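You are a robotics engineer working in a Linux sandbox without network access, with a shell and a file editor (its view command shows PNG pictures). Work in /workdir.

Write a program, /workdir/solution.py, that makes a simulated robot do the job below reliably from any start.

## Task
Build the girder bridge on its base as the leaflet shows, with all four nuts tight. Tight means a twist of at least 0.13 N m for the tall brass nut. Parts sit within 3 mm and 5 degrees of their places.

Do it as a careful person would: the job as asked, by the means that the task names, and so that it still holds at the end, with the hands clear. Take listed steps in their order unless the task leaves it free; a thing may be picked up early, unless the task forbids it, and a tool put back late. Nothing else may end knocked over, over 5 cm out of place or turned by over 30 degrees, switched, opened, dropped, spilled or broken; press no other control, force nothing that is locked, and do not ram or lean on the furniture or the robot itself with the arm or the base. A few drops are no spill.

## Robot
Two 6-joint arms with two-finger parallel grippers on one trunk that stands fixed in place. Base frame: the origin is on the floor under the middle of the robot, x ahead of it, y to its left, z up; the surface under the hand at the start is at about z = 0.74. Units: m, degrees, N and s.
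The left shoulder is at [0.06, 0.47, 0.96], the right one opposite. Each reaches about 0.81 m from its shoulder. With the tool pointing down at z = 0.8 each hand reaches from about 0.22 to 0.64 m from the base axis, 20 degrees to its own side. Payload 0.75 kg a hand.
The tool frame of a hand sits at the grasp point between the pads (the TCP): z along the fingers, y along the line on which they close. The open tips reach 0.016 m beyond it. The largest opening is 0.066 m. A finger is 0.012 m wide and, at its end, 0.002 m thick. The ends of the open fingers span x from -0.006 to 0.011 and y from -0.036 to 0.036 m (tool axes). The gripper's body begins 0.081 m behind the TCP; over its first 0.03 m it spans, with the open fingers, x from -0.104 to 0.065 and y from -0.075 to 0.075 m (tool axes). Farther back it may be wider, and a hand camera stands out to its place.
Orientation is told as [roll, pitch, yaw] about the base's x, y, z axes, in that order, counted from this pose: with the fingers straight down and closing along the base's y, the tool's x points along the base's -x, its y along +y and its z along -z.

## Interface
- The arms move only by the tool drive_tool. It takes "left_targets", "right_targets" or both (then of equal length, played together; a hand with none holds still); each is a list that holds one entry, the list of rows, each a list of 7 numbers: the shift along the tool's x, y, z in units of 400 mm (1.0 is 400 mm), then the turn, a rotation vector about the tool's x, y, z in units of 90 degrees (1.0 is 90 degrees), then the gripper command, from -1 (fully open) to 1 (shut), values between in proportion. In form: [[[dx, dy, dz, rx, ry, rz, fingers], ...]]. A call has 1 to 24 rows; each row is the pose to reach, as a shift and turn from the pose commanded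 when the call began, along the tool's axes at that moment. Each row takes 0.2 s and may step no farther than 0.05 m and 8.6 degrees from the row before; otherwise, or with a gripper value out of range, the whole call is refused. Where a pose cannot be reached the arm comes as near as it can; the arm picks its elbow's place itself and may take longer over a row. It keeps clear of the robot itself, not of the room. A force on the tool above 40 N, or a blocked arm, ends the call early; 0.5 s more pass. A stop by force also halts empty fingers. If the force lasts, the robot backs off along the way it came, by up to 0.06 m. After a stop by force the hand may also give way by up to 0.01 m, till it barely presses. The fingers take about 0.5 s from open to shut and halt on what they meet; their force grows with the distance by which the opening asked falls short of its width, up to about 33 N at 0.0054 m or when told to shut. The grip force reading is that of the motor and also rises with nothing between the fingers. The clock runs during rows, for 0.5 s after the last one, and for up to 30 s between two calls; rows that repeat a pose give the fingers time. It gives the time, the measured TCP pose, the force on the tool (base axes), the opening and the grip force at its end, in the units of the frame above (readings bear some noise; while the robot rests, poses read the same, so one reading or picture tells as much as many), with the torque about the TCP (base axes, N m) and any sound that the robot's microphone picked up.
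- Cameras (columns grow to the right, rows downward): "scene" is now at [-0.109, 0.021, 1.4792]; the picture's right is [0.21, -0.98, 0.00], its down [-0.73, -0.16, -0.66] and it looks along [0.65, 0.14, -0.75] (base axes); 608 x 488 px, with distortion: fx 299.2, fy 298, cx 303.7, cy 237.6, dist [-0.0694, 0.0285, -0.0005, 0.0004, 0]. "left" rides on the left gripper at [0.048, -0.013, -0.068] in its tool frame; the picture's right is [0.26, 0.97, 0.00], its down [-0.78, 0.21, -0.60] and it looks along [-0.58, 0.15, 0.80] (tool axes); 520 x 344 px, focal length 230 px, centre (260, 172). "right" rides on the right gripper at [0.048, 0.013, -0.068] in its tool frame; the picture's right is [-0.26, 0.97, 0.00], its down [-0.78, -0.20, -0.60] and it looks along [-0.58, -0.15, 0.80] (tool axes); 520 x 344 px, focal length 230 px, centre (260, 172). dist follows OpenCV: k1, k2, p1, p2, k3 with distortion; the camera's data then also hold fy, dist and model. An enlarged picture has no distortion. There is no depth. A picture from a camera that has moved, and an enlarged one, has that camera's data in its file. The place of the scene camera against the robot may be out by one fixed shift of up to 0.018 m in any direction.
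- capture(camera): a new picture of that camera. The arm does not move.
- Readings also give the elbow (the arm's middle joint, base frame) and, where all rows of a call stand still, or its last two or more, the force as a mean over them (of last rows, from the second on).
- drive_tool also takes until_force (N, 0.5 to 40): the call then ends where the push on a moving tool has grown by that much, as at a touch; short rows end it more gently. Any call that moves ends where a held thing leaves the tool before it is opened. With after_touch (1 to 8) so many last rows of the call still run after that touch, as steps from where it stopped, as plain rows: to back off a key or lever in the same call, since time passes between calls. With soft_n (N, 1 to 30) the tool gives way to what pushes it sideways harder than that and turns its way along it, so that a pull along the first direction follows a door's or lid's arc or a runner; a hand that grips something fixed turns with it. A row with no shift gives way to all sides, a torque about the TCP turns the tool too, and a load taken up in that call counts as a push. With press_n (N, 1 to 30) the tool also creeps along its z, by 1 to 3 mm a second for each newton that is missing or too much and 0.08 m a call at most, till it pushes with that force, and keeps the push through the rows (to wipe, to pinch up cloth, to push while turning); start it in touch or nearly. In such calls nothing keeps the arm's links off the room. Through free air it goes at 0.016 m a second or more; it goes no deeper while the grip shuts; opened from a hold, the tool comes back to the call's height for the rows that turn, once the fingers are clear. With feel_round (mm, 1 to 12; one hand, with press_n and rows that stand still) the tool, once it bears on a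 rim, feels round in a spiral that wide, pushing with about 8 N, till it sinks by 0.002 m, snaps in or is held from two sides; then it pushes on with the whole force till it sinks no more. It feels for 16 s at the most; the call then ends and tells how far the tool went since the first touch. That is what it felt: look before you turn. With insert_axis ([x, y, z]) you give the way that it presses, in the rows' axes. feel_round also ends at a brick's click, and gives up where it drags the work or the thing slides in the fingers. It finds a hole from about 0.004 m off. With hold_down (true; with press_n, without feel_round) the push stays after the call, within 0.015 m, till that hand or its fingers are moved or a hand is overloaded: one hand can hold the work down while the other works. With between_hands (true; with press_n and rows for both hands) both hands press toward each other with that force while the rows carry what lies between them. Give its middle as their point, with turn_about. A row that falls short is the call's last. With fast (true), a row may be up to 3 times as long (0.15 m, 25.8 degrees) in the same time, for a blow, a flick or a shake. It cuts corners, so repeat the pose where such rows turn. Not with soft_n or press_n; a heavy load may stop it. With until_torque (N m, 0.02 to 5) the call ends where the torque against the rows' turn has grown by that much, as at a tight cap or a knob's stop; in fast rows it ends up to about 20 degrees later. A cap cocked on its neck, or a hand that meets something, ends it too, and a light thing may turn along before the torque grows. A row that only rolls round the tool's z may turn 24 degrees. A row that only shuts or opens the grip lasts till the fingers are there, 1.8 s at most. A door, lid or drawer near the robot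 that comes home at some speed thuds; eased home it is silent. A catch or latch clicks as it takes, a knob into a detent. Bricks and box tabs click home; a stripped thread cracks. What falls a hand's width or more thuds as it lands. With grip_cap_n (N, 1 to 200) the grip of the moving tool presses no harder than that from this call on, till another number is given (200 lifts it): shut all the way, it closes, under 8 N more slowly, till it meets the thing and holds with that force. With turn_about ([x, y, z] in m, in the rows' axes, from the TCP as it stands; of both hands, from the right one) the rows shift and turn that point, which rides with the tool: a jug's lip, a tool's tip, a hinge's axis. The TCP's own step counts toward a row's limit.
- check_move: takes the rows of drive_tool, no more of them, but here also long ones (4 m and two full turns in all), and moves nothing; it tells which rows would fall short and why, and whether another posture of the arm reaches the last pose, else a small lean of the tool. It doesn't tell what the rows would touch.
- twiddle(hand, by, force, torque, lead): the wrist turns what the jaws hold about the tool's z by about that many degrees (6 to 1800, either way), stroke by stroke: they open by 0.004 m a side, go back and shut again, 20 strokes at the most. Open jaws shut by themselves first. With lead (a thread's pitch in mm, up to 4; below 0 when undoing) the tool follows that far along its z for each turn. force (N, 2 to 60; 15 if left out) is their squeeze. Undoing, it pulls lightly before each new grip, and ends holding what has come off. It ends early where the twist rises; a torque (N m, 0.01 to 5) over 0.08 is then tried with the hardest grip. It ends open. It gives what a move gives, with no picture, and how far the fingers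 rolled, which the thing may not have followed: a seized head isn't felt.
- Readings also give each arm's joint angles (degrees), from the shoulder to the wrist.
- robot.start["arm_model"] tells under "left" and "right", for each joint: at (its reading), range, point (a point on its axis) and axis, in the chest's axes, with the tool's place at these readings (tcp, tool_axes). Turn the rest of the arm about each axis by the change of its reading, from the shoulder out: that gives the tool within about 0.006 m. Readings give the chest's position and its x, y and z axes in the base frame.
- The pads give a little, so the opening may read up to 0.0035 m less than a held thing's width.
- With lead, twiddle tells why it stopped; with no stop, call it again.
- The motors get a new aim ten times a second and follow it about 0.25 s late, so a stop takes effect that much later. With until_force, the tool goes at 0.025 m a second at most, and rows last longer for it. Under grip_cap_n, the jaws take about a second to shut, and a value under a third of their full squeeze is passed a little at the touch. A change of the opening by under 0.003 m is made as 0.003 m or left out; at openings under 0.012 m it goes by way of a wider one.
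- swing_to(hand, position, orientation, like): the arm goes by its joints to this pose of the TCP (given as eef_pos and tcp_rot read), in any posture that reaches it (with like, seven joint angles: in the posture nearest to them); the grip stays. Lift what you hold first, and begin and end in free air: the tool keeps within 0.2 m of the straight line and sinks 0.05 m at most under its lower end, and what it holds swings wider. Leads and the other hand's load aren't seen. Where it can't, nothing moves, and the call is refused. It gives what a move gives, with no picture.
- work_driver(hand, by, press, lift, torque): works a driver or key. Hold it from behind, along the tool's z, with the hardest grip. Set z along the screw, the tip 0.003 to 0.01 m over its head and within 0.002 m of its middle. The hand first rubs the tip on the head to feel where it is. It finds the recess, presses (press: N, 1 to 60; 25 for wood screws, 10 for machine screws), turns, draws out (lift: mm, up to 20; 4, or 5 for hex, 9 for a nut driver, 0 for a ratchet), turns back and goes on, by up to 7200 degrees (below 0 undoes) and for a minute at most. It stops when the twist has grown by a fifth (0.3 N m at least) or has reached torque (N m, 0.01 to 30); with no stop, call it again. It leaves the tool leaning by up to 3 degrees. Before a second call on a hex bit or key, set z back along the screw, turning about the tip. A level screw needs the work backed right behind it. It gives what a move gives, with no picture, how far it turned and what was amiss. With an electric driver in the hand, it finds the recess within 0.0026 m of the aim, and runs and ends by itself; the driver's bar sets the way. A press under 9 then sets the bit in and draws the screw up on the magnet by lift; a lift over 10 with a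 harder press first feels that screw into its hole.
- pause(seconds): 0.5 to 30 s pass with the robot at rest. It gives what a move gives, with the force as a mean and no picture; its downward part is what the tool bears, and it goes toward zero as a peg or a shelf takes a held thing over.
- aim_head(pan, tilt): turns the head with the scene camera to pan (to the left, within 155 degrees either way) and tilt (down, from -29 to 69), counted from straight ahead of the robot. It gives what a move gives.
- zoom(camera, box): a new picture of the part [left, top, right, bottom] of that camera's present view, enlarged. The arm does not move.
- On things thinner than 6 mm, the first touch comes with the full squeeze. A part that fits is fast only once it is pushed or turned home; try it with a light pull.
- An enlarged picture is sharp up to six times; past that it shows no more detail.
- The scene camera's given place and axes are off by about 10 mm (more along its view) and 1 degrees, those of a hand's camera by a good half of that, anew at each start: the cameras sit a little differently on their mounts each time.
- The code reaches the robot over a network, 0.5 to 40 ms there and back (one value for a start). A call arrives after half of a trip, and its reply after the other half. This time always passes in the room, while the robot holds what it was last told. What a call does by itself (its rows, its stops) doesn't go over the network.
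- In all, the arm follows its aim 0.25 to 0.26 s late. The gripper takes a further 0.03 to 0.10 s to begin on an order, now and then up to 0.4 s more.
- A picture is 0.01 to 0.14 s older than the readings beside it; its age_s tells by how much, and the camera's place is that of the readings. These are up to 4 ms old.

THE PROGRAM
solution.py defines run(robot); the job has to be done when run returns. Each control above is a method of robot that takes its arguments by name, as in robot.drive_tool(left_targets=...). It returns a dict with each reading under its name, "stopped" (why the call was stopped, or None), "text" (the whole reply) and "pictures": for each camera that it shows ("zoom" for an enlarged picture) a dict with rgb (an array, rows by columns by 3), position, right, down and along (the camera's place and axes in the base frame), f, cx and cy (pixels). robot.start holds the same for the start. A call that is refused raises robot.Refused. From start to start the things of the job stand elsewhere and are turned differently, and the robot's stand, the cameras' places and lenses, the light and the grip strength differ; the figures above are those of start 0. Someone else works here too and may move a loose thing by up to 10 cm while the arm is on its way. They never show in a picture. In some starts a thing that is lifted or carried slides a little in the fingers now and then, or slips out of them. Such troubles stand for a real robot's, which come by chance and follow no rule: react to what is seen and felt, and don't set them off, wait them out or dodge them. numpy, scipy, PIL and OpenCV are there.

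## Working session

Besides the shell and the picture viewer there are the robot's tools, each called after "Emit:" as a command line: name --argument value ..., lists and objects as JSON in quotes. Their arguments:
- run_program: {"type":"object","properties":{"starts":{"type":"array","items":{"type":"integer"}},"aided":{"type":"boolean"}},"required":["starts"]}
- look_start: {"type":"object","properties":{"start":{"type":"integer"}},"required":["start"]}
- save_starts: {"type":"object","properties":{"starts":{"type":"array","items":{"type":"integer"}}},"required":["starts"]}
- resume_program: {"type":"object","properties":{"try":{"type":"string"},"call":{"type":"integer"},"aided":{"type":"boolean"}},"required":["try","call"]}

Start 0 reads:
clock: 0.0
left_eef_pos: [0.3282, 0.1319, 1.0035]
left_tcp_rot: [1.0, 0.8, -0.2]
left_ft_force: [-0.5, 0.8, 0.1]
left_ft_torque: [-0.01, 0.01, -0.01]
left_grip_width: 0.066
left_grasp_force: 0.0
left_joint angles: [51.6, 15.5, 0.0, 80.2, 0.0, 85.6, 51.4]
left_elbow: [0.145, 0.3621, 1.2328]
right_eef_pos: [0.3347, -0.1097, 1.0025]
right_tcp_rot: [-1.0, 0.9, 0.4]
right_ft_force: [0.7, -0.2, 0.3]
right_ft_torque: [-0.02, 0.05, 0.01]
right_grip_width: 0.066
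right_grasp_force: 0.0
right_joint angles: [52.7, 20.0, 0.0, 73.7, 0.1, 87.7, 52.2]
right_elbow: [0.1561, -0.344, 1.222]
chest position: [-0.0001, -0.0001, 0.9601]
chest axes: [[1.0, 0.0, 0.0], [0.0, 1.0, 0.0], [0.0, 0.0, 1.0]]
head pan, tilt: [12.1, 48.6]
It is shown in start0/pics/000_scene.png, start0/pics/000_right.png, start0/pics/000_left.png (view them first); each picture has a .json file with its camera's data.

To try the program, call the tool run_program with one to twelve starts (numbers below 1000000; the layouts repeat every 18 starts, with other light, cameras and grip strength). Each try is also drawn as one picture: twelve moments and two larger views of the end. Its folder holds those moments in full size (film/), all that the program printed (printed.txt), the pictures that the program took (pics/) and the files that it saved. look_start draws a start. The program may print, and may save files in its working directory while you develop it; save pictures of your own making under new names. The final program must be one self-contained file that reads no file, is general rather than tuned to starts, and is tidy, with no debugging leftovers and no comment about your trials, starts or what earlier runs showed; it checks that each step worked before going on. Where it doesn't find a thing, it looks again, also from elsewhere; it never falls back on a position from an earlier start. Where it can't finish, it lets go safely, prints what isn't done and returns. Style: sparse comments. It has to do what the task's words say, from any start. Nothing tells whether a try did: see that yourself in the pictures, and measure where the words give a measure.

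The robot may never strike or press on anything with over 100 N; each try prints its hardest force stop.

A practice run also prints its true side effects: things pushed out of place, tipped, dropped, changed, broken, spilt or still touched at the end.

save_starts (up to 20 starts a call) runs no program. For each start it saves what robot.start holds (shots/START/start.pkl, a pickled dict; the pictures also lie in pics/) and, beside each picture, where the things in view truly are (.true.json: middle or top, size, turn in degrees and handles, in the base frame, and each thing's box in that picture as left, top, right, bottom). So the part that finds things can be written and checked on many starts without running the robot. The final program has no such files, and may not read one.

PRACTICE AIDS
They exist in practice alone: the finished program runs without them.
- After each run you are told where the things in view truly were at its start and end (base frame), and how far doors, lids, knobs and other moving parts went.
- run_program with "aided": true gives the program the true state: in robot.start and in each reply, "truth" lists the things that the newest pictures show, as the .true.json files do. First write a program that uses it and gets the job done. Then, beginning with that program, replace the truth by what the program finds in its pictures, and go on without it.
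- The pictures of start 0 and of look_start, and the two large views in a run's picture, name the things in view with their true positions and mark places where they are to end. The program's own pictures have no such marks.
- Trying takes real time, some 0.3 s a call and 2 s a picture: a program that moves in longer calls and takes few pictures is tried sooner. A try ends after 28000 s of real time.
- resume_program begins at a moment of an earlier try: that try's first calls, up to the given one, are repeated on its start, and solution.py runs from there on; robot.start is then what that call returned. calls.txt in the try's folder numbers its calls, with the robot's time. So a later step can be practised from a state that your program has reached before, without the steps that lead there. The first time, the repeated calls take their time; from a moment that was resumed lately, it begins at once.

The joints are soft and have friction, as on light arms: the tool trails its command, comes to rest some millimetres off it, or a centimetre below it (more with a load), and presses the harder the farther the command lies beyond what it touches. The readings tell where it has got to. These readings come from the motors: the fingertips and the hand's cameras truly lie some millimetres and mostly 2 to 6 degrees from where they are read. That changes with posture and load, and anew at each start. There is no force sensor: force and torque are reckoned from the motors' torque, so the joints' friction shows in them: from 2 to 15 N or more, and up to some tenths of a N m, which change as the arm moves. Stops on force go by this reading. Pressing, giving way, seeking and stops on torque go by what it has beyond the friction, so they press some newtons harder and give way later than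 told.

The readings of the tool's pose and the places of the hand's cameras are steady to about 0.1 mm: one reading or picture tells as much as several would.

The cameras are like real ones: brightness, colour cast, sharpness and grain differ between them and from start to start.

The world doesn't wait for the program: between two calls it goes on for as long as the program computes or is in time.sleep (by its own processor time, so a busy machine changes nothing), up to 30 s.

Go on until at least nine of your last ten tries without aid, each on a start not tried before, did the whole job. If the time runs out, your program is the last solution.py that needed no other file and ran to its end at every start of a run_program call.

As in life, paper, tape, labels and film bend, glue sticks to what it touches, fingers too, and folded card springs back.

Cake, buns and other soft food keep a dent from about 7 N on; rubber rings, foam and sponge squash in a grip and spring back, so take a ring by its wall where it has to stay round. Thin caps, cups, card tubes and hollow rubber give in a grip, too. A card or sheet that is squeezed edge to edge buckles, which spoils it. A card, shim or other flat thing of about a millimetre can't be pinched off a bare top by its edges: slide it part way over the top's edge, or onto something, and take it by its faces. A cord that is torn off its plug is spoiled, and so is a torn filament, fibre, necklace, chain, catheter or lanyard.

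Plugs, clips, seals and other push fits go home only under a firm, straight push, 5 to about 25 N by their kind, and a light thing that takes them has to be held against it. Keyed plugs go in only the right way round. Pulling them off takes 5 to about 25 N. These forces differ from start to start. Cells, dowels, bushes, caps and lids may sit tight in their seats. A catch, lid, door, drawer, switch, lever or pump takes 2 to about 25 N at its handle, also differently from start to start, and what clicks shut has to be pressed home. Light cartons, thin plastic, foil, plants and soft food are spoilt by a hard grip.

```bash
cd /workdir; ls -laR . | head -50; cat start0/pics/*.json; nproc; free -g; python3 -V; pip list 2>/dev/null
```

```text
.:
total 16
drwxr-xr-x  4 agent agent 4096 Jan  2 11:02 .
drwxr-xr-x 22 root  root  4096 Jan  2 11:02 ..
drwxr-xr-x  2 agent agent 4096 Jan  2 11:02 pics
drwxr-xr-x  3 agent agent 4096 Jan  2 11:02 start0

./pics:
total 8
drwxr-xr-x 2 agent agent 4096 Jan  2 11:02 .
drwxr-xr-x 4 agent agent 4096 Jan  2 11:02 ..

./start0:
total 12
drwxr-xr-x 3 agent agent 4096 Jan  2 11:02 .
drwxr-xr-x 4 agent agent 4096 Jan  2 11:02 ..
drwxr-xr-x 2 agent agent 4096 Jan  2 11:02 pics

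./start0/pics:
total 968
drwxr-xr-x 2 agent agent   4096 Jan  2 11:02 .
drwxr-xr-x 3 agent agent   4096 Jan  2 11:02 ..
-rw-r--r-- 1 agent agent    196 Jan  1  1970 000_left.json
-rw-r--r-- 1 agent agent 301631 Jan  1  1970 000_left.png
-rw-r--r-- 1 agent agent    201 Jan  1  1970 000_right.json
-rw-r--r-- 1 agent agent 273613 Jan  1  1970 000_right.png
-rw-r--r-- 1 agent agent    276 Jan  1  1970 000_scene.json
-rw-r--r-- 1 agent agent 389325 Jan  1  1970 000_scene.png
{"position": [0.2817, 0.1191, 1.0723], "right": [-0.2538, 0.967, 0.0221], "down": [0.7841, 0.1923, 0.5901], "along": [0.5663, 0.167, -0.8071], "f": 229.5, "cx": 260.0, "cy": 172.0, "age_s": 0.034}{"position": [0.2887, -0.0961, 1.0702], "right": [0.2477, 0.9686, -0.0209], "down": [0.7863, -0.1883, 0.5885], "along": [0.5661, -0.1623, -0.8083], "f": 229.5, "cx": 260.0, "cy": 172.0, "age_s": 0.045}{"position": [-0.109, 0.021, 1.4792], "right": [0.2095, -0.9778, 0.0], "down": [-0.7335, -0.1571, -0.6612], "along": [0.6465, 0.1385, -0.7502], "f": 299.2, "cx": 303.7, "cy": 237.6, "fy": 298.0, "dist": [-0.0694, 0.0285, -0.0005, 0.0004, 0], "model": "radial", "age_s": 0.034}2
               total        used        free      shared  buff/cache   available
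Mem:               3           0           3           0           0           3
Swap:              0           0           0
Python 3.13.15
```

View /workdir/start0/pics/000_scene.png

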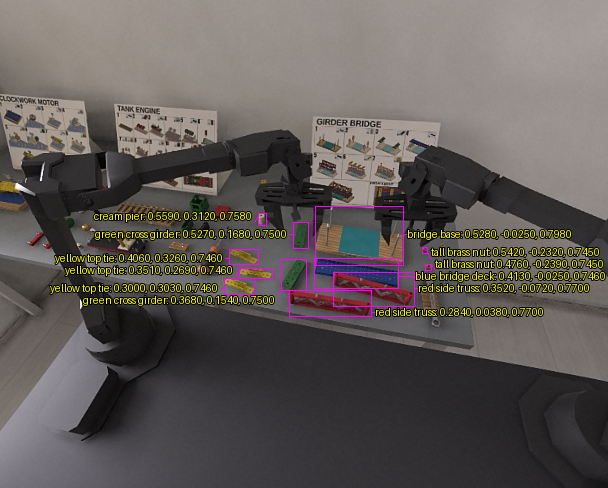

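View /workdir/start0/pics/000_left.png

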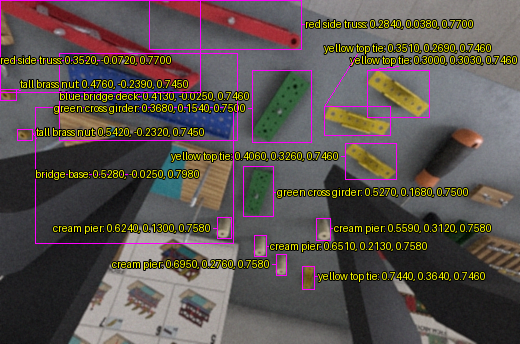

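View /workdir/start0/pics/000_right.png

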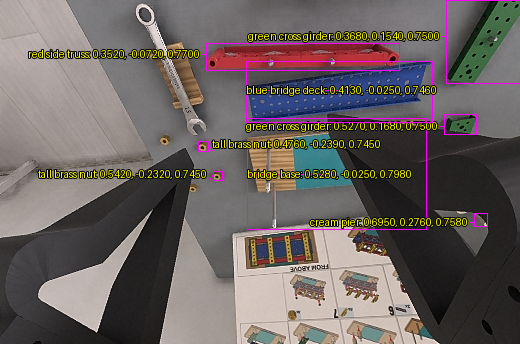

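```bash
cd /workdir; cat > solution.py <<'EOF'
import numpy as np, pickle
def run(robot):
    s = robot.start
    print({k: v for k, v in s.items() if k not in ('pictures',)})
    r = robot.zoom(camera='scene', box=[300, 105, 450, 225])
    print(r['text'])
    print({k:(v if k!='rgb' else v.shape) for k,v in r['pictures']['zoom'].items()})
    rows=[[0, 0.05/0.4*(i+1)*0.9, 0,0,0,0,-1] for i in range(6)]
    rows2=[[0, -0.05/0.4*(i+1)*0.9, 0,0,0,0,-1] for i in range(6)]
    r = robot.drive_tool(left_targets=[rows], right_targets=[rows2])
    print(r['text']); print(r.keys())
    r = robot.capture(camera='scene')
    for box in ([305,110,375,166],[370,110,445,170],[305,155,375,211],[370,155,445,215],[305,195,415,283],[215,195,325,300],[280,250,420,330],[380,200,470,330]):
        r = robot.zoom(camera='scene', box=box)
EOF
python3 -c "import numpy, scipy, cv2, PIL; print(numpy.__version__, scipy.__version__, cv2.__version__, PIL.__version__)"; python3 -c "import matplotlib" ; python3 -c "import mujoco"; which gcc g++ cc
```

```text
2.3.5 1.16.1 4.12.0 12.3.0Traceback (most recent call last):
  File "<string>", line 1, in <module>
    import matplotlib
ModuleNotFoundError: No module named 'matplotlib'
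which: no gcc in (/usr/local/sbin:/usr/local/bin:/usr/sbin:/usr/bin:/sbin:/bin)
which: no g++ in (/usr/local/sbin:/usr/local/bin:/usr/sbin:/usr/bin:/sbin:/bin)
which: no cc in (/usr/local/sbin:/usr/local/bin:/usr/sbin:/usr/bin:/sbin:/bin)
```

Emit:
run_program --starts '[0]' --aided true

```text
start 0: the program ran to its end; ended at 2 s after 11 calls; force stops 0; side effects: none; picture: runs/001_start0/film.png
truly, at the start (base frame, m): bridge base middle [0.528, -0.025, 0.798], turned -90.0 degrees; cream pier middle [0.651, 0.213, 0.758], turned 172.0 degrees; cream pier middle [0.695, 0.276, 0.758], turned -94.0 degrees; cream pier middle [0.559, 0.312, 0.758], turned -140.0 degrees; cream pier middle [0.624, 0.13, 0.758], turned 175.0 degrees; green cross girder middle [0.527, 0.168, 0.75], turned 3.0 degrees; green cross girder middle [0.368, 0.154, 0.75], turned -14.0 degrees; blue bridge deck middle [0.413, -0.025, 0.746], turned -90.0 degrees; red side truss middle [0.352, -0.072, 0.77], turned 83.0 degrees; red side truss middle [0.284, 0.038, 0.77], turned 91.0 degrees; yellow top tie middle [0.3, 0.303, 0.746], turned -102.0 degrees; yellow top tie middle [0.406, 0.326, 0.746], turned -105.0 degrees; yellow top tie middle [0.744, 0.364, 0.746], turned 18.0 degrees; yellow top tie middle [0.351, 0.269, 0.746], turned -88.0 degrees; tall brass nut middle [0.476, -0.239, 0.745], turned 135.0 degrees; tall brass nut middle [0.542, -0.232, 0.745], turned -141.0 degrees
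truly, at the end (base frame, m): bridge base middle [0.528, -0.025, 0.798], turned -90.0 degrees; cream pier middle [0.651, 0.213, 0.758], turned 172.0 degrees; cream pier middle [0.695, 0.276, 0.758], turned -94.0 degrees; cream pier middle [0.559, 0.312, 0.758], turned -140.0 degrees; cream pier middle [0.624, 0.13, 0.758], turned 175.0 degrees; green cross girder middle [0.527, 0.168, 0.75], turned 3.0 degrees; green cross girder middle [0.368, 0.154, 0.75], turned -14.0 degrees; blue bridge deck middle [0.413, -0.025, 0.746], turned -90.0 degrees; red side truss middle [0.352, -0.072, 0.77], turned 83.0 degrees; red side truss middle [0.284, 0.038, 0.77], turned 91.0 degrees; yellow top tie middle [0.3, 0.303, 0.746], turned -102.0 degrees; yellow top tie middle [0.406, 0.326, 0.746], turned -105.0 degrees; yellow top tie middle [0.744, 0.364, 0.746], turned 18.0 degrees; yellow top tie middle [0.351, 0.269, 0.746], turned -88.0 degrees; tall brass nut middle [0.476, -0.239, 0.745], turned 135.0 degrees; tall brass nut middle [0.542, -0.232, 0.745], turned -141.0 degrees
132, 0.0437], 'tool_axes': [[-0.9999, 0.0033, 0.0132], [0.0035, 0.9998, 0.0183], [-0.0132, 0.0183, -0.9997]]}, 'right': {'at': [52.67, 19.96, 0.0, 73.74, 0.07, 87.68, 52.2], 'range': [[-175.0, 175.0], [-104.0, 70.0], [0.0, 0.0], [2.0, 178.0], [-175.0, 175.0], [-105.0, 126.0], [-175.0, 175.0]], 'point': [[0.06, -0.47, -0.0481], [0.06, -0.47, 0.0], [0.06, -0.47, 0.0], [0.1561, -0.344, 0.2616], [0.2771, -0.1854, 0.2487], [0.3376, -0.106, 0.2423], [0.336, -0.1079, 0.1376]], 'axis': [[0.0, 0.0, 1.0], [-0.7951, 0.6064, 0.0], [0.0, 0.0, 0.0], [-0.7951, 0.6064, 0.0], [0.6052, 0.7935, -0.0645], [-0.7951, 0.6065, 0.0013], [-0.0156, -0.0184, -0.9997]], 'slides': [False, False, False, False, False, False, False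], 'tcp': [0.3346, -0.1097, 0.0426], 'tool_axes': [[-0.9999, -0.0072, 0.015], [-0.0075, 0.9998, -0.0183], [-0.0148, -0.0184, -0.9997]]}}}
3.93 times; it has an f, cx and cy of its own
{'position': array([-0.109 ,  0.021 ,  1.4792]), 'right': array([ 0.2095, -0.9778,  0.    ]), 'down': array([-0.7335, -0.1571, -0.6612]), 'along': array([ 0.6465,  0.1385, -0.7502]), 'f': 1175.7, 'cx': 16.5, 'cy': 536.1, 'age_s': 0.04, 'rgb': (486, 608, 3)}
clock: 1.8
left_eef_pos: [0.3309, 0.4013, 1.0076]
left_tcp_rot: [0.3, 1.0, 0.0]
left_ft_force: [6.5, -1.9, 1.9]
left_ft_torque: [-0.09, -0.01, 0.09]
left_grip_width: 0.066
left_grasp_force: 0.0
left_joint angles: [14.3, -13.3, 0.0, 114.5, -0.1, 79.9, 14.2]
left_elbow: [0.0489, 0.4729, 1.2659]
right_eef_pos: [0.3382, -0.3781, 1.0055]
right_tcp_rot: [-0.2, 1.2, 0.2]
right_ft_force: [7.0, 3.2, 1.5]
right_ft_torque: [0.04, 0.05, -0.11]
right_grip_width: 0.066
right_grasp_force: 0.1
right_joint angles: [18.2, -10.6, 0.0, 112.3, 0.2, 79.5, 17.9]
right_elbow: [0.063, -0.4692, 1.266]
left joints allow a turn about the tool's z of: [180.0, -160.0]
right joints allow a turn about the tool's z of: [150.0, -190.0]
chest position: [-0.0001, -0.0001, 0.9601]
chest axes: [[1.0, 0.0, 0.0], [0.0, 1.0, 0.0], [0.0, 0.0, 1.0]]
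head pan, tilt: [12.1, 48.6]
dict_keys(['stopped', 'text', 'clock', 'left_eef_pos', 'left_tcp_rot', 'left_ft_force', 'left_ft_torque', 'left_grip_width', 'left_grasp_force', 'left_joint angles', 'left_elbow', 'right_eef_pos', 'right_tcp_rot', 'right_ft_force', 'right_ft_torque', 'right_grip_width', 'right_grasp_force', 'right_joint angles', 'right_elbow', "left joints allow a turn about the tool's z of", "right joints allow a turn about the tool's z of", 'chest position', 'chest axes', 'head pan, tilt', 'truth', 'pictures'])
```

Emit:
save_starts --starts '[0,1,2,3,4,5,6,7,8,9,10,11,12,13,14,15,16,17]'

```text
shots/0: start.pkl, pics/000_scene.true.json, pics/000_right.true.json, pics/000_left.true.json
shots/1: start.pkl, pics/000_scene.true.json, pics/000_right.true.json, pics/000_left.true.json
shots/2: start.pkl, pics/000_scene.true.json, pics/000_right.true.json, pics/000_left.true.json
shots/3: start.pkl, pics/000_scene.true.json, pics/000_right.true.json, pics/000_left.true.json
shots/4: start.pkl, pics/000_scene.true.json, pics/000_right.true.json, pics/000_left.true.json
shots/5: start.pkl, pics/000_scene.true.json, pics/000_right.true.json, pics/000_left.true.json
shots/6: start.pkl, pics/000_scene.true.json, pics/000_right.true.json, pics/000_left.true.json
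shots/7: start.pkl, pics/000_scene.true.json, pics/000_right.true.json, pics/000_left.true.json
shots/8: start.pkl, pics/000_scene.true.json, pics/000_right.true.json, pics/000_left.true.json
shots/9: start.pkl, pics/000_scene.true.json, pics/000_right.true.json, pics/000_left.true.json
shots/10: start.pkl, pics/000_scene.true.json, pics/000_right.true.json, pics/000_left.true.json
shots/11: start.pkl, pics/000_scene.true.json, pics/000_right.true.json, pics/000_left.true.json
shots/12: start.pkl, pics/000_scene.true.json, pics/000_right.true.json, pics/000_left.true.json
shots/13: start.pkl, pics/000_scene.true.json, pics/000_right.true.json, pics/000_left.true.json
shots/14: start.pkl, pics/000_scene.true.json, pics/000_right.true.json, pics/000_left.true.json
shots/15: start.pkl, pics/000_scene.true.json, pics/000_right.true.json, pics/000_left.true.json
shots/16: start.pkl, pics/000_scene.true.json, pics/000_right.true.json, pics/000_left.true.json
shots/17: start.pkl, pics/000_scene.true.json, pics/000_right.true.json, pics/000_left.true.json
```

```bash
cd /workdir; ls -R runs/001_start0; cat runs/001_start0/calls.txt; head -c 6000 runs/001_start0/printed.txt; echo; cat shots/0/pics/000_scene.true.json
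```

```text
runs/001_start0:
calls.txt
film
film.png
pics
printed.txt
solution.py

runs/001_start0/film:
00_0s.png
01_0s.png
02_0s.png
03_2s.png
04_2s.png
05_2s.png
06_2s.png
07_2s.png
08_2s.png
09_2s.png
10_2s.png
11_2s.png

runs/001_start0/pics:
000_left.json
000_left.png
000_right.json
000_right.png
000_scene.json
000_scene.png
001_zoom.json
001_zoom.png
003_scene.json
003_scene.png
004_zoom.json
004_zoom.png
005_zoom.json
005_zoom.png
006_zoom.json
006_zoom.png
007_zoom.json
007_zoom.png
008_zoom.json
008_zoom.png
009_zoom.json
009_zoom.png
010_zoom.json
010_zoom.png
011_zoom.json
011_zoom.png
1 0.0 s zoom
2 1.8 s drive_tool
3 1.8 s capture
4 1.8 s zoom
5 1.8 s zoom
6 1.8 s zoom
7 1.9 s zoom
8 1.9 s zoom
9 1.9 s zoom
10 1.9 s zoom
11 1.9 s zoom
{'stopped': None, 'text': 'clock: 0.0\nleft_eef_pos: [0.3282, 0.1319, 1.0035]\nleft_tcp_rot: [1.0, 0.8, -0.2]\nleft_ft_force: [-0.5, 0.8, 0.1]\nleft_ft_torque: [-0.01, 0.01, -0.01]\nleft_grip_width: 0.066\nleft_grasp_force: 0.0\nleft_joint angles: [51.6, 15.5, 0.0, 80.2, 0.0, 85.6, 51.4]\nleft_elbow: [0.145, 0.3621, 1.2328]\nright_eef_pos: [0.3347, -0.1097, 1.0025]\nright_tcp_rot: [-1.0, 0.9, 0.4]\nright_ft_force: [0.7, -0.2, 0.3]\nright_ft_torque: [-0.02, 0.05, 0.01]\nright_grip_width: 0.066\nright_grasp_force: 0.0\nright_joint angles: [52.7, 20.0, 0.0, 73.7, 0.1, 87.7, 52.2]\nright_elbow: [0.1561, -0.344, 1.222]\nchest position: [-0.0001, -0.0001, 0.9601]\nchest axes: [[1.0, 0.0, 0.0], [0.0, 1.0, 0.0], [0.0, 0.0, 1.0]]\nhead pan, tilt: [12.1, 48.6]', 'clock': 0.0, 'left_eef_pos': [0.3282, 0.1319, 1.0035], 'left_tcp_rot': [1.0, 0.8, -0.2], 'left_ft_force': [-0.5, 0.8, 0.1], 'left_ft_torque': [-0.01, 0.01, -0.01], 'left_grip_width': 0.066, 'left_grasp_force': 0.0, 'left_joint angles': [51.6, 15.5, 0.0, 80.2, 0.0, 85.6, 51.4],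 'left_elbow': [0.145, 0.3621, 1.2328], 'right_eef_pos': [0.3347, -0.1097, 1.0025], 'right_tcp_rot': [-1.0, 0.9, 0.4], 'right_ft_force': [0.7, -0.2, 0.3], 'right_ft_torque': [-0.02, 0.05, 0.01], 'right_grip_width': 0.066, 'right_grasp_force': 0.0, 'right_joint angles': [52.7, 20.0, 0.0, 73.7, 0.1, 87.7, 52.2], 'right_elbow': [0.1561, -0.344, 1.222], 'chest position': [-0.0001, -0.0001, 0.9601], 'chest axes': [[1.0, 0.0, 0.0], [0.0, 1.0, 0.0], [0.0, 0.0, 1.0]], 'head pan, tilt': [12.1, 48.6], 'truth': [{'name': 'bridge base', 'centre': [0.528, -0.025, 0.798], 'size': [0.27, 0.116, 0.117], 'yaw': -90.0, 'tilt': 0, 'foot_top_z': [0.74, 0.857]}, {'name': 'cream pier', 'centre': [0.651, 0.213, 0.758], 'size': [0.022, 0.022, 0.036], 'yaw': 172.0, 'tilt': 0, 'foot_top_z': [0.74, 0.776]}, {'name': 'cream pier', 'centre': [0.695, 0.276, 0.758], 'size': [0.022, 0.022, 0.036], 'yaw': -94.0, 'tilt': 0, 'foot_top_z': [0.74, 0.776]}, {'name': 'cream pier', 'centre': [0.559, 0.312, 0.758], 'size': [0.022, 0.022, 0.036], 'yaw': -140.0, 'tilt': 0, 'foot_top_z': [0.74, 0.776]}, {'name': 'cream pier', 'centre': [0.624, 0.13, 0.758], 'size': [0.022, 0.022, 0.036], 'yaw': 175.0, 'tilt': 0, 'foot_top_z': [0.74, 0.776]}, {'name': 'green cross girder', 'centre': [0.527, 0.168, 0.75], 'size': [0.102, 0.032, 0.021], 'yaw': 3.0, 'tilt': 0, 'foot_top_z': [0.74, 0.761]}, {'name': 'green cross girder', 'centre': [0.368, 0.154, 0.75], 'size': [0.102, 0.032, 0.021], 'yaw': -14.0, 'tilt': 0, 'foot_top_z': [0.74, 0.761]}, {'name': 'blue bridge deck', 'centre': [0.413, -0.025, 0.746], 'size': [0.241, 0.051, 0.012], 'yaw': -90.0, 'tilt': 0, 'foot_top_z': [0.74, 0.752]}, {'name': 'red side truss', 'centre': [0.352, -0.072, 0.77], 'size': [0.217, 0.016, 0.061], 'yaw': 83.0, 'tilt': 0, 'foot_top_z': [0.74, 0.801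]}, {'name': 'red side truss', 'centre': [0.284, 0.038, 0.77], 'size': [0.217, 0.016, 0.061], 'yaw': 91.0, 'tilt': 0, 'foot_top_z': [0.74, 0.801]}, {'name': 'yellow top tie', 'centre': [0.3, 0.303, 0.746], 'size': [0.095, 0.019, 0.012], 'yaw': -102.0, 'tilt': 0, 'foot_top_z': [0.74, 0.752]}, {'name': 'yellow top tie', 'centre': [0.406, 0.326, 0.746], 'size': [0.095, 0.019, 0.012], 'yaw': -105.0, 'tilt': 0, 'foot_top_z': [0.74, 0.752]}, {'name': 'yellow top tie', 'centre': [0.744, 0.364, 0.746], 'size': [0.095, 0.019, 0.012], 'yaw': 18.0, 'tilt': 0, 'foot_top_z': [0.74, 0.752]}, {'name': 'yellow top tie', 'centre': [0.351, 0.269, 0.746], 'size': [0.095, 0.019, 0.012], 'yaw': -88.0, 'tilt': 0, 'foot_top_z': [0.74, 0.752]}, {'name': 'tall brass nut', 'centre': [0.476, -0.239, 0.745], 'size': [0.013, 0.015, 0.01], 'yaw': 135.0, 'tilt': 0, 'foot_top_z': [0.74, 0.75]}, {'name': 'tall brass nut', 'centre': [0.542, -0.232, 0.745], 'size': [0.013, 0.015, 0.01], 'yaw': -141.0, 'tilt': 0, 'foot_top_z': [0.74, 0.75]}], 'arm_model': {'left': {'at': [51.6, 15.49, 0.01, 80.21, -0.03, 85.62, 51.36], 'range': [[-175.0, 175.0], [-104.0, 70.0], [0.0, 0.0], [2.0, 178.0], [-175.0, 175.0], [-105.0, 126.0], [-175.0, 175.0]], 'point': [[0.06, 0.47, -0.048], [0.06, 0.47, 0.0], [0.06, 0.47, 0.0], [0.1454, 0.3622, 0.2732], [0.269, 0.2063, 0.2533], [0.3308, 0.1283, 0.2434], [0.3294, 0.1302, 0.1387]], 'axis': [[0.0, 0.0, -1.0], [0.7837, 0.6211, 0.0], [0.0, 0.0, 0.0], [0.7837, 0.6211, 0.0], [-0.6181, 0.7798, 0.0993], [0.7837, 0.6211, 0.0004], [0.0139, -0.0183, 0.9997]], 'slides': [False, False, False, False, False, False, False], 'tcp': [0.3281, 0.132, 0.0437], 'tool_axes': [[-0.9999, 0.0033, 0.0132], [0.0035, 0.9998, 0.0183], [-0.0132, 0.0183, -0.9997]]}, 'right': {'at': [52.67, 19.96, 0.0, 73.74, 0.07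, 87.68, 52.2], 'range': [[-175.0, 175.0], [-104.0, 70.0], [0.0, 0.0], [2.0, 178.0], [-175.0, 175.0], [-105.0, 126.0], [-175.0, 175.0]], 'point': [[0.06, -0.47, -0.0481], [0.06, -0.47, 0.0], [0.06, -0.47, 0.0], [0.1561, -0.344, 0.2616], [0.2771, -0.1854, 0.2487], [0.3376, -0.106, 0.2423], [0.336, -0.1079, 0.1376]], 'axis': [[0.0, 0.0, 1.0], [-0.7951, 0.6064, 0.0], [0.0, 0.0, 0.0], [-0.7951, 0.6064, 0.0], [0.6052, 0.7935, -0.0645], [-0.7951, 0.6065, 0.0013], [-0.0156, -0.0184, -0.9997]], 'slides': [False, False, False, False, False, False, False], 'tcp': [0.3346, -0.1097, 0.0426], 'tool_axes': [[-0.9999, -0.0072, 0.015], [-0.0075, 0.9998, -0.0183], [-0.0148, -0.0184, -0.9997]]}}}
3.93 times; it has an f, cx and cy of its own
{'position': array([-0.109 ,  0.021 ,  1.4792]), 'right': array([ 0.2095, -0.9778,  0.    ]), 'down': array([-0.7335, -0.1571, -0.6612]), 'along': array([ 0.6465,  0.1385, -0.7502]), 'f': 1175.7, 'cx': 16.5, 'cy': 536.1, 'age_s': 0.04, 'rgb': (486, 608, 3)}
clock: 1.8
left_eef_pos: [0.3309, 0.4013, 1.0076]
left_tcp_rot: [0.3, 1.0, 0.0]
left_ft_force: [6.5, -1.9, 1.9]
left_ft_torque: [-0.09, -0.01, 0.09]
left_grip_width: 0.066
left_grasp_force: 0.0
left_joint angles: [14.3, -13.3, 0.0, 114.5, -0.1, 79.9, 14.2]
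left_elbow: [0.0489, 0.4729, 1.2659]
right_eef_pos: [0.3382, -0.3781, 1.0055]
right_tcp_rot: [-0.2, 1.
{"time_s": 0.0, "things": [{"name": "bridge base", "centre": [0.528, -0.025, 0.798], "size": [0.27, 0.116, 0.117], "yaw": -90.0, "tilt": 0, "foot_top_z": [0.74, 0.857], "box": [315, 206, 403, 265]}, {"name": "cream pier", "centre": [0.651, 0.213, 0.758], "size": [0.022, 0.022, 0.036], "yaw": 172.0, "tilt": 0, "foot_top_z": [0.74, 0.776]}, {"name": "cream pier", "centre": [0.695, 0.276, 0.758], "size": [0.022, 0.022, 0.036], "yaw": -94.0, "tilt": 0, "foot_top_z": [0.74, 0.776]}, {"name": "cream pier", "centre": [0.559, 0.312, 0.758], "size": [0.022, 0.022, 0.036], "yaw": -140.0, "tilt": 0, "foot_top_z": [0.74, 0.776], "box": [258, 213, 266, 225]}, {"name": "cream pier", "centre": [0.624, 0.13, 0.758], "size": [0.022, 0.022, 0.036], "yaw": 175.0, "tilt": 0, "foot_top_z": [0.74, 0.776]}, {"name": "green cross girder", "centre": [0.527, 0.168, 0.75], "size": [0.102, 0.032, 0.021], "yaw": 3.0, "tilt": 0, "foot_top_z": [0.74, 0.761], "box": [293, 222, 308, 248]}, {"name": "green cross girder", "centre": [0.368, 0.154, 0.75], "size": [0.102, 0.032, 0.021], "yaw": -14.0, "tilt": 0, "foot_top_z": [0.74, 0.761], "box": [281, 259, 306, 290]}, {"name": "blue bridge deck", "centre": [0.413, -0.025, 0.746], "size": [0.241, 0.051, 0.012], "yaw": -90.0, "tilt": 0, "foot_top_z": [0.74, 0.752], "box": [314, 258, 398, 288]}, {"name": "red side truss", "centre": [0.352, -0.072, 0.77], "size": [0.217, 0.016, 0.061], "yaw": 83.0, "tilt": 0, "foot_top_z": [0.74, 0.801], "box": [333, 272, 414, 306]}, {"name": "red side truss", "centre": [0.284, 0.038, 0.77], "size": [0.217, 0.016, 0.061], "yaw": 91.0, "tilt": 0, "foot_top_z": [0.74, 0.801], "box": [289, 290, 371, 316]}, {"name": "yellow top tie",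 "centre": [0.3, 0.303, 0.746], "size": [0.095, 0.019, 0.012], "yaw": -102.0, "tilt": 0, "foot_top_z": [0.74, 0.752], "box": [224, 278, 254, 294]}, {"name": "yellow top tie", "centre": [0.406, 0.326, 0.746], "size": [0.095, 0.019, 0.012], "yaw": -105.0, "tilt": 0, "foot_top_z": [0.74, 0.752], "box": [229, 249, 258, 264]}, {"name": "yellow top tie", "centre": [0.744, 0.364, 0.746], "size": [0.095, 0.019, 0.012], "yaw": 18.0, "tilt": 0, "foot_top_z": [0.74, 0.752]}, {"name": "yellow top tie", "centre": [0.351, 0.269, 0.746], "size": [0.095, 0.019, 0.012], "yaw": -88.0, "tilt": 0, "foot_top_z": [0.74, 0.752], "box": [239, 268, 272, 278]}, {"name": "tall brass nut", "centre": [0.476, -0.239, 0.745], "size": [0.013, 0.015, 0.01], "yaw": 135.0, "tilt": 0, "foot_top_z": [0.74, 0.75], "box": [425, 264, 431, 270]}, {"name": "tall brass nut", "centre": [0.542, -0.232, 0.745], "size": [0.013, 0.015, 0.01], "yaw": -141.0, "tilt": 0, "foot_top_z": [0.74, 0.75], "box": [422, 247, 427, 253]}]}
```

View /workdir/runs/001_start0/film.png

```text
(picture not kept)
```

```bash
cd /workdir; mkdir -p v; cat > mont.py <<'EOF'
import sys, cv2, numpy as np
def mont(out, files, cols=2, scale=1.0, label=True):
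    ims=[cv2.imread(f) if isinstance(f,str) else f for f in files]
    ims=[cv2.resize(i,None,fx=scale,fy=scale,interpolation=cv2.INTER_AREA if scale<1 else cv2.INTER_CUBIC) for i in ims]
    h=max(i.shape[0] for i in ims); w=max(i.shape[1] for i in ims)
    rows=(len(ims)+cols-1)//cols
    M=np.zeros((h*rows,w*cols,3),np.uint8)
    for k,i in enumerate(ims):
        y,x=(k//cols)*h,(k%cols)*w
        M[y:y+i.shape[0],x:x+i.shape[1]]=i
        if label and isinstance(files[k],str):
            cv2.putText(M,'/'.join(files[k].split('/')[-3::2])[-28:],(x+3,y+12),0,0.4,(0,255,255),1)
    cv2.imwrite(out,M)
if __name__=='__main__':
    mont(sys.argv[1], sys.argv[4:], int(sys.argv[2]), float(sys.argv[3]))
EOF
P=runs/001_start0/pics; python3 mont.py v/a.png 2 1 $P/00[4-7]_zoom.png;  python3 mont.py v/b.png 2 1 $P/00[89]_zoom.png $P/01[01]_zoom.png
```

```text
(no output)
```

View /workdir/v/a.png

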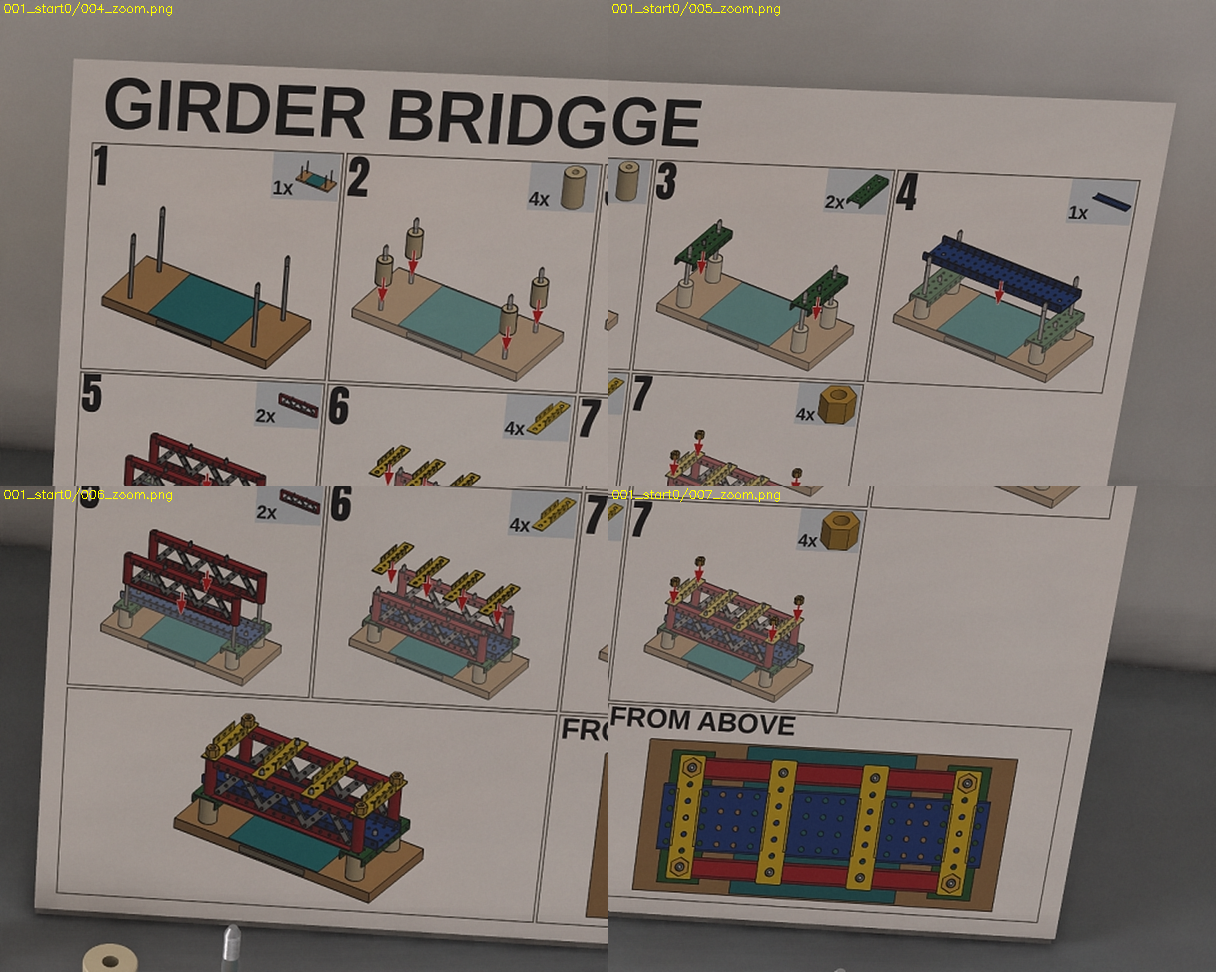

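View /workdir/v/b.png

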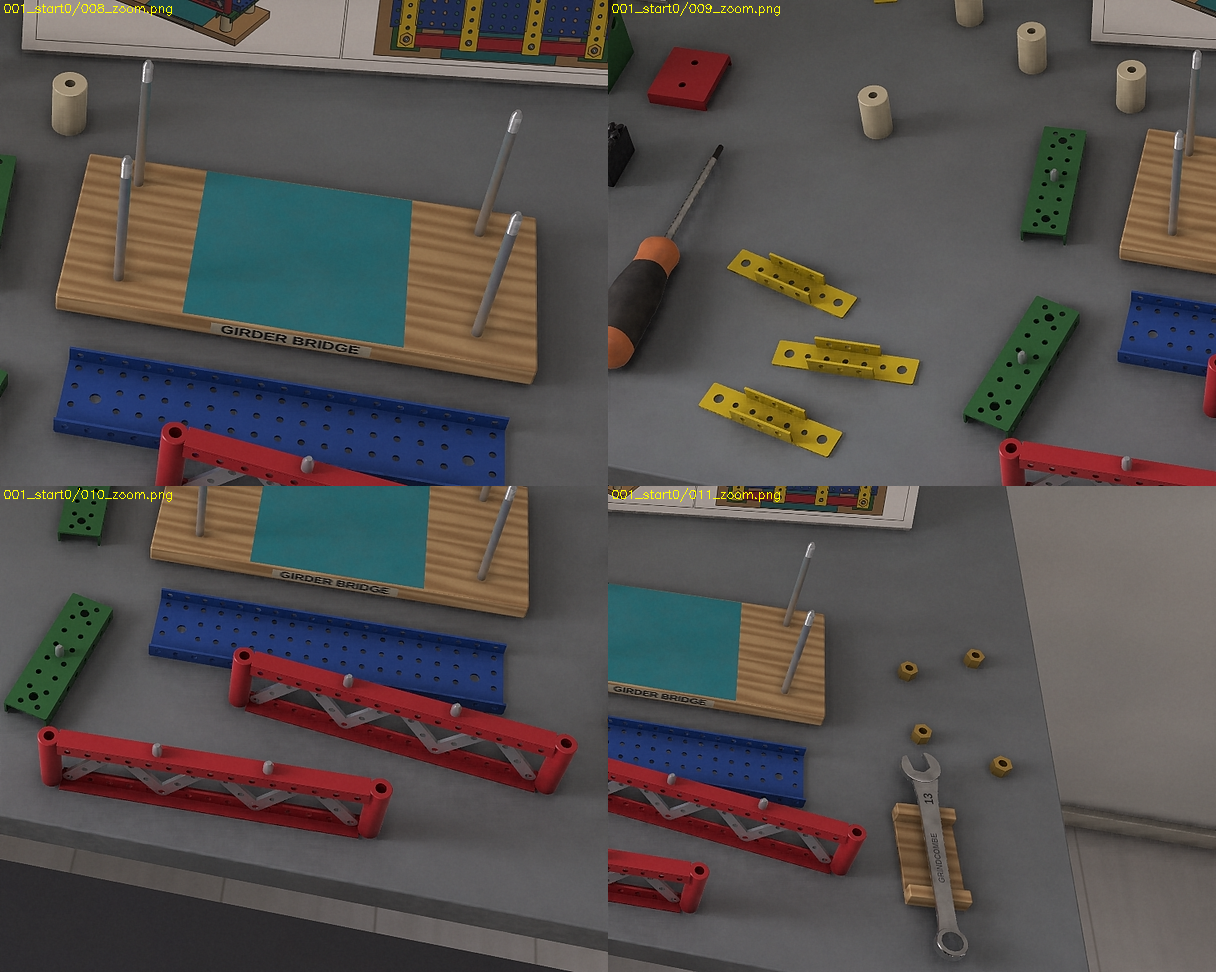

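```bash
cd /workdir; python3 - <<'EOF'
import json,glob,cv2,numpy as np,pickle
from mont import mont
ims=[]
for s in range(18):
    th={}
    for c in ('scene','left','right'):
        for t in json.load(open(f'shots/{s}/pics/000_{c}.true.json'))['things']:
            th[(t['name'],tuple(t['centre']))]=t
    d=pickle.load(open(f'shots/{s}/start.pkl','rb'))
    print(s, d['head pan, tilt'], d['left_eef_pos'], d['right_eef_pos'], d['pictures']['scene']['position'])
    by={}
    for (n,c),t in sorted(th.items()):
        by.setdefault(n.split()[-1],[]).append(f"({c[0]:.2f},{c[1]:.2f},{t['yaw']:.0f}{' T'+str(t['tilt']) if t['tilt'] else ''})")
    print('   ', '; '.join(k+' '+''.join(v) for k,v in by.items()), 'z',set(t['foot_top_z'][0] for t in th.values()))
    im=cv2.imread(f'shots/{s}/pics/000_scene.png'); ims.append(im[90:370])
mont('v/a.png',ims[:9],3,0.9); mont('v/b.png',ims[9:],3,0.9)
EOF
```

```text
0 [12.1, 48.6] [0.3282, 0.1319, 1.0035] [0.3347, -0.1097, 1.0025] [-0.109   0.021   1.4792]
    deck (0.41,-0.03,-90); base (0.53,-0.03,-90); pier (0.56,0.31,-140)(0.62,0.13,175)(0.65,0.21,172)(0.69,0.28,-94); girder (0.37,0.15,-14)(0.53,0.17,3); truss (0.28,0.04,91)(0.35,-0.07,83); nut (0.48,-0.24,135)(0.54,-0.23,-141); tie (0.30,0.30,-102)(0.35,0.27,-88)(0.41,0.33,-105)(0.74,0.36,18) z {0.74}
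1 [3.4, 58.8] [0.3151, 0.1627, 1.0841] [0.3244, -0.1383, 1.0042] [-0.122   0.0051  1.4627]
    deck (0.42,-0.07,-88); base (0.54,-0.12,-85); pier (0.57,0.19,-136)(0.63,0.18,-126)(0.63,0.08,-1)(0.67,0.28,13); girder (0.40,0.10,5)(0.55,0.10,-144); truss (0.29,-0.14,-92)(0.34,-0.09,-90); nut (0.60,-0.33,54)(0.65,-0.36,-58); tie (0.28,0.29,102)(0.38,0.29,-43)(0.48,0.20,152)(0.51,0.29,44) z {0.74}
2 [-0.3, 44.9] [0.3125, 0.1667, 1.0496] [0.3339, -0.1129, 1.0033] [-1.0220e-01 -5.0000e-04  1.4857e+00]
    deck (0.41,0.03,-90); base (0.53,0.00,-86); pier (0.51,0.34,27)(0.56,0.36,76)(0.62,0.17,-89)(0.71,0.28,-150); girder (0.31,0.32,79)(0.54,0.25,169); truss (0.29,-0.03,77)(0.35,-0.03,-91); nut (0.59,-0.18,-55)(0.61,-0.22,134); tie (0.37,0.38,82)(0.39,0.22,-120)(0.44,0.34,-82)(0.72,0.35,-152) z {0.74}
3 [-19.7, 58.6] [0.2875, 0.0232, 1.0405] [0.3482, -0.283, 1.1141] [-0.1265 -0.0288  1.463 ]
    deck (0.41,-0.28,-90); base (0.52,-0.29,-88); pier (0.31,0.10,-18)(0.52,0.09,-169)(0.54,-0.04,-101)(0.69,0.14,159); girder (0.56,-0.10,-173)(0.60,0.06,-3); truss (0.32,-0.25,-91)(0.36,-0.28,-87); nut (0.60,-0.54,-149)(0.63,-0.36,18); tie (0.31,-0.06,-89)(0.40,0.10,-13)(0.41,-0.09,-159)(0.43,-0.00,-83) z {0.74}
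4 [-8.0, 58.1] [0.3208, 0.1496, 1.0483] [0.3086, -0.1723, 1.0964] [-0.1215 -0.012   1.4637]
    deck (0.41,-0.05,-90); base (0.53,-0.09,-88); pier (0.44,0.32,146)(0.59,0.23,56)(0.60,0.12,-149)(0.64,0.17,15); girder (0.31,0.05,165)(0.36,0.12,10); truss (0.28,-0.20,-92)(0.34,-0.12,-86); nut (0.63,-0.17,-59)(0.63,-0.11,-174); tie (0.31,0.28,25)(0.41,0.21,-84)(0.46,0.21,-104)(0.52,0.16,71) z {0.74}
5 [14.5, 44.5] [0.322, 0.1482, 1.0509] [0.3379, -0.0992, 1.003] [-0.105   0.0263  1.4866]
    deck (0.41,-0.04,-85); base (0.53,-0.03,-90); pier (0.28,0.14,174)(0.59,0.27,177)(0.65,-0.04,-174)(0.66,0.28,22); girder (0.42,0.14,-2)(0.59,0.15,169); truss (0.30,-0.03,-91)(0.35,-0.03,-88); nut (0.52,-0.19,-129)(0.56,-0.22,-174); tie (0.31,0.34,-54)(0.33,0.22,-36)(0.46,0.25,-53)(0.67,0.38,38) z {0.74}
6 [21.6, 53.4] [0.2998, 0.1889, 1.0868] [0.3464, -0.0599, 1.0242] [-0.1201  0.0344  1.471 ]
    deck (0.42,0.08,-89); base (0.53,0.07,-90); pier (0.50,0.33,171)(0.58,0.26,35)(0.63,0.14,-102)(0.63,0.24,43); girder (0.38,0.25,-5)(0.72,0.42,123); truss (0.29,0.08,-84)(0.34,0.06,-90); nut (0.57,-0.12,-180)(0.58,-0.20,-128); tie (0.32,0.35,-114)(0.40,0.46,4)(0.41,0.37,-103)(0.60,0.34,-62) z {0.74}
7 [9.1, 43.8] [0.331, 0.1245, 1.0473] [0.3218, -0.1451, 1.0355] [-0.1022  0.0168  1.4878]
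    deck (0.45,-0.17,-92); base (0.56,-0.08,-90); pier (0.35,0.04,-165)(0.60,0.27,62)(0.66,-0.04,57)(0.67,0.22,-24); girder (0.57,0.12,-127)(0.71,0.31,-91); truss (0.33,-0.12,-85)(0.39,-0.15,-88); nut (0.59,-0.25,69)(0.65,-0.10,-144); tie (0.34,0.15,97)(0.39,0.26,158)(0.44,0.03,19)(0.47,0.22,-77) z {0.74}
8 [13.3, 59.9] [0.3145, 0.1624, 1.0566] [0.3214, -0.1469, 1.0547] [-0.1258  0.0191  1.4611]
    deck (0.43,-0.02,-90); base (0.53,-0.03,-90); pier (0.37,0.26,129)(0.61,0.05,88)(0.66,0.23,11)(0.69,0.29,19); girder (0.39,0.19,8)(0.57,0.17,142); truss (0.28,0.01,-92)(0.35,0.01,-86); nut (0.52,-0.27,167)(0.58,-0.25,-109); tie (0.30,0.26,-102)(0.39,0.33,147)(0.50,0.28,158)(0.62,0.32,-134) z {0.74}
9 [10.0, 57.9] [0.3245, 0.14, 1.0037] [0.371, -0.1909, 1.0284] [-0.1217  0.0151  1.464 ]
    deck (0.41,-0.07,-90); base (0.52,-0.07,-89); pier (0.39,0.21,-170)(0.59,0.10,-72)(0.63,0.15,146)(0.68,0.34,100); girder (0.46,0.11,9)(0.47,0.28,-93); truss (0.28,-0.08,-90)(0.34,-0.14,-95); nut (0.57,-0.26,62)(0.63,-0.07,-35); tie (0.30,0.20,-74)(0.33,0.09,-15)(0.34,0.30,161)(0.48,0.18,173) z {0.74}
10 [18.9, 53.1] [0.301, 0.1877, 1.1174] [0.2855, -0.0402, 1.0767] [-0.1182  0.0304  1.4716]
    deck (0.46,0.03,-90); base (0.56,0.07,-90); pier (0.43,0.33,-2)(0.47,0.40,22)(0.61,0.34,18)(0.66,0.27,-59); girder (0.43,0.23,-163)(0.77,0.32,149); truss (0.32,0.07,81)(0.39,-0.03,-91); nut (0.64,-0.10,-61)(0.67,0.13,-53); tie (0.32,0.30,-82)(0.36,0.32,-90)(0.37,0.41,-16)(0.53,0.31,-77) z {0.74}
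11 [-0.1, 51.4] [0.3167, 0.1571, 1.0788] [0.3376, -0.0995, 1.0032] [-1.1060e-01 -1.0000e-04  1.4745e+00]
    deck (0.42,0.01,-90); base (0.53,0.03,-90); pier (0.36,0.15,-158)(0.55,0.41,-63)(0.57,0.29,51)(0.62,-0.02,-162); girder (0.41,0.25,174)(0.54,0.21,6); truss (0.28,-0.05,-88)(0.35,-0.03,-89); nut (0.59,-0.16,64)(0.64,-0.21,133); tie (0.31,0.35,2)(0.33,0.30,-178)(0.45,0.40,166)(0.58,0.35,-25) z {0.74}
12 [6.6, 44.1] [0.3271, 0.1332, 1.0035] [0.2588, -0.1292, 1.0994] [-0.1019  0.0121  1.4872]
    deck (0.42,-0.05,-87); base (0.55,-0.09,-90); pier (0.30,0.20,-104)(0.32,0.29,4)(0.44,0.20,151)(0.54,0.19,81); girder (0.44,0.12,179)(0.59,0.11,2); truss (0.31,-0.07,-88)(0.36,-0.12,-94); nut (0.53,-0.27,59)(0.56,-0.36,-116); tie (0.34,0.11,-76)(0.36,0.25,-96)(0.53,0.29,51)(0.73,0.24,104) z {0.74}
13 [15.8, 51.5] [0.3202, 0.1502, 1.0037] [0.3327, -0.1166, 1.048] [-0.1144  0.0261  1.4743]
    deck (0.41,-0.01,-86); base (0.52,0.03,-91); pier (0.60,0.32,18)(0.61,0.25,-64)(0.62,0.07,-42)(0.69,0.32,111); girder (0.39,0.25,30)(0.52,0.26,-41); truss (0.28,0.07,-93)(0.34,0.03,-93); nut (0.49,-0.23,108)(0.57,-0.19,-108); tie (0.29,0.25,-84)(0.41,0.35,-174)(0.41,0.41,0)(0.64,0.42,34) z {0.74}
14 [20.1, 58.1] [0.2917, 0.201, 1.1079] [0.3468, -0.0562, 1.0021] [-0.126   0.0296  1.4638]
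    deck (0.43,0.03,-80); base (0.57,0.04,-86); pier (0.56,0.34,-86)(0.57,0.45,-178)(0.63,0.27,139)(0.74,0.31,-160); girder (0.35,0.20,170)(0.51,0.24,17); truss (0.30,-0.01,93)(0.34,0.01,-90); nut (0.51,-0.26,130)(0.58,-0.21,133); tie (0.29,0.30,-100)(0.32,0.41,-18)(0.43,0.32,-19)(0.49,0.41,-175) z {0.74}
15 [-0.2, 49.8] [0.3382, 0.1025, 1.0027] [0.3575, -0.2156, 1.0463] [-1.085e-01 -4.000e-04  1.477e+00]
    deck (0.42,-0.19,-89); base (0.53,-0.22,-89); pier (0.35,0.18,-110)(0.41,0.20,-15)(0.47,0.17,-47)(0.59,0.25,101); girder (0.44,0.00,163)(0.60,-0.00,32); truss (0.30,-0.25,-100)(0.36,-0.20,-90); nut (0.63,-0.30,-71)(0.66,-0.18,-67); tie (0.28,-0.04,105)(0.43,0.10,-20)(0.54,0.14,-136)(0.65,0.17,148) z {0.74}
16 [4.5, 42.6] [0.2587, 0.1321, 1.1024] [0.3258, -0.135, 1.0472] [-0.0998  0.0084  1.4902]
    deck (0.46,0.10,-96); base (0.58,0.03,-90); pier (0.34,0.16,21)(0.47,0.42,-112)(0.55,0.40,-104)(0.68,0.34,21); girder (0.60,0.25,-42)(0.76,0.31,-126); truss (0.34,-0.00,-85)(0.39,0.02,-92); nut (0.64,-0.17,-145)(0.68,-0.26,-5); tie (0.35,0.25,81)(0.41,0.32,-104)(0.50,0.36,4)(0.53,0.24,-87) z {0.74}
17 [2.0, 55.2] [0.3227, 0.1437, 1.0038] [0.2609, -0.1246, 1.0873] [-0.1163  0.0031  1.4681]
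    deck (0.43,-0.07,-89); base (0.53,-0.07,-90); pier (0.38,0.30,108)(0.53,0.32,-138)(0.62,0.05,25)(0.63,0.31,-42); girder (0.41,0.13,-26)(0.55,0.15,-15); truss (0.29,-0.07,-96)(0.34,-0.05,-93); nut (0.45,-0.22,103)(0.62,-0.09,-169); tie (0.30,0.12,-91)(0.33,0.22,-2)(0.46,0.27,101)(0.54,0.22,-166) z {0.74}
```

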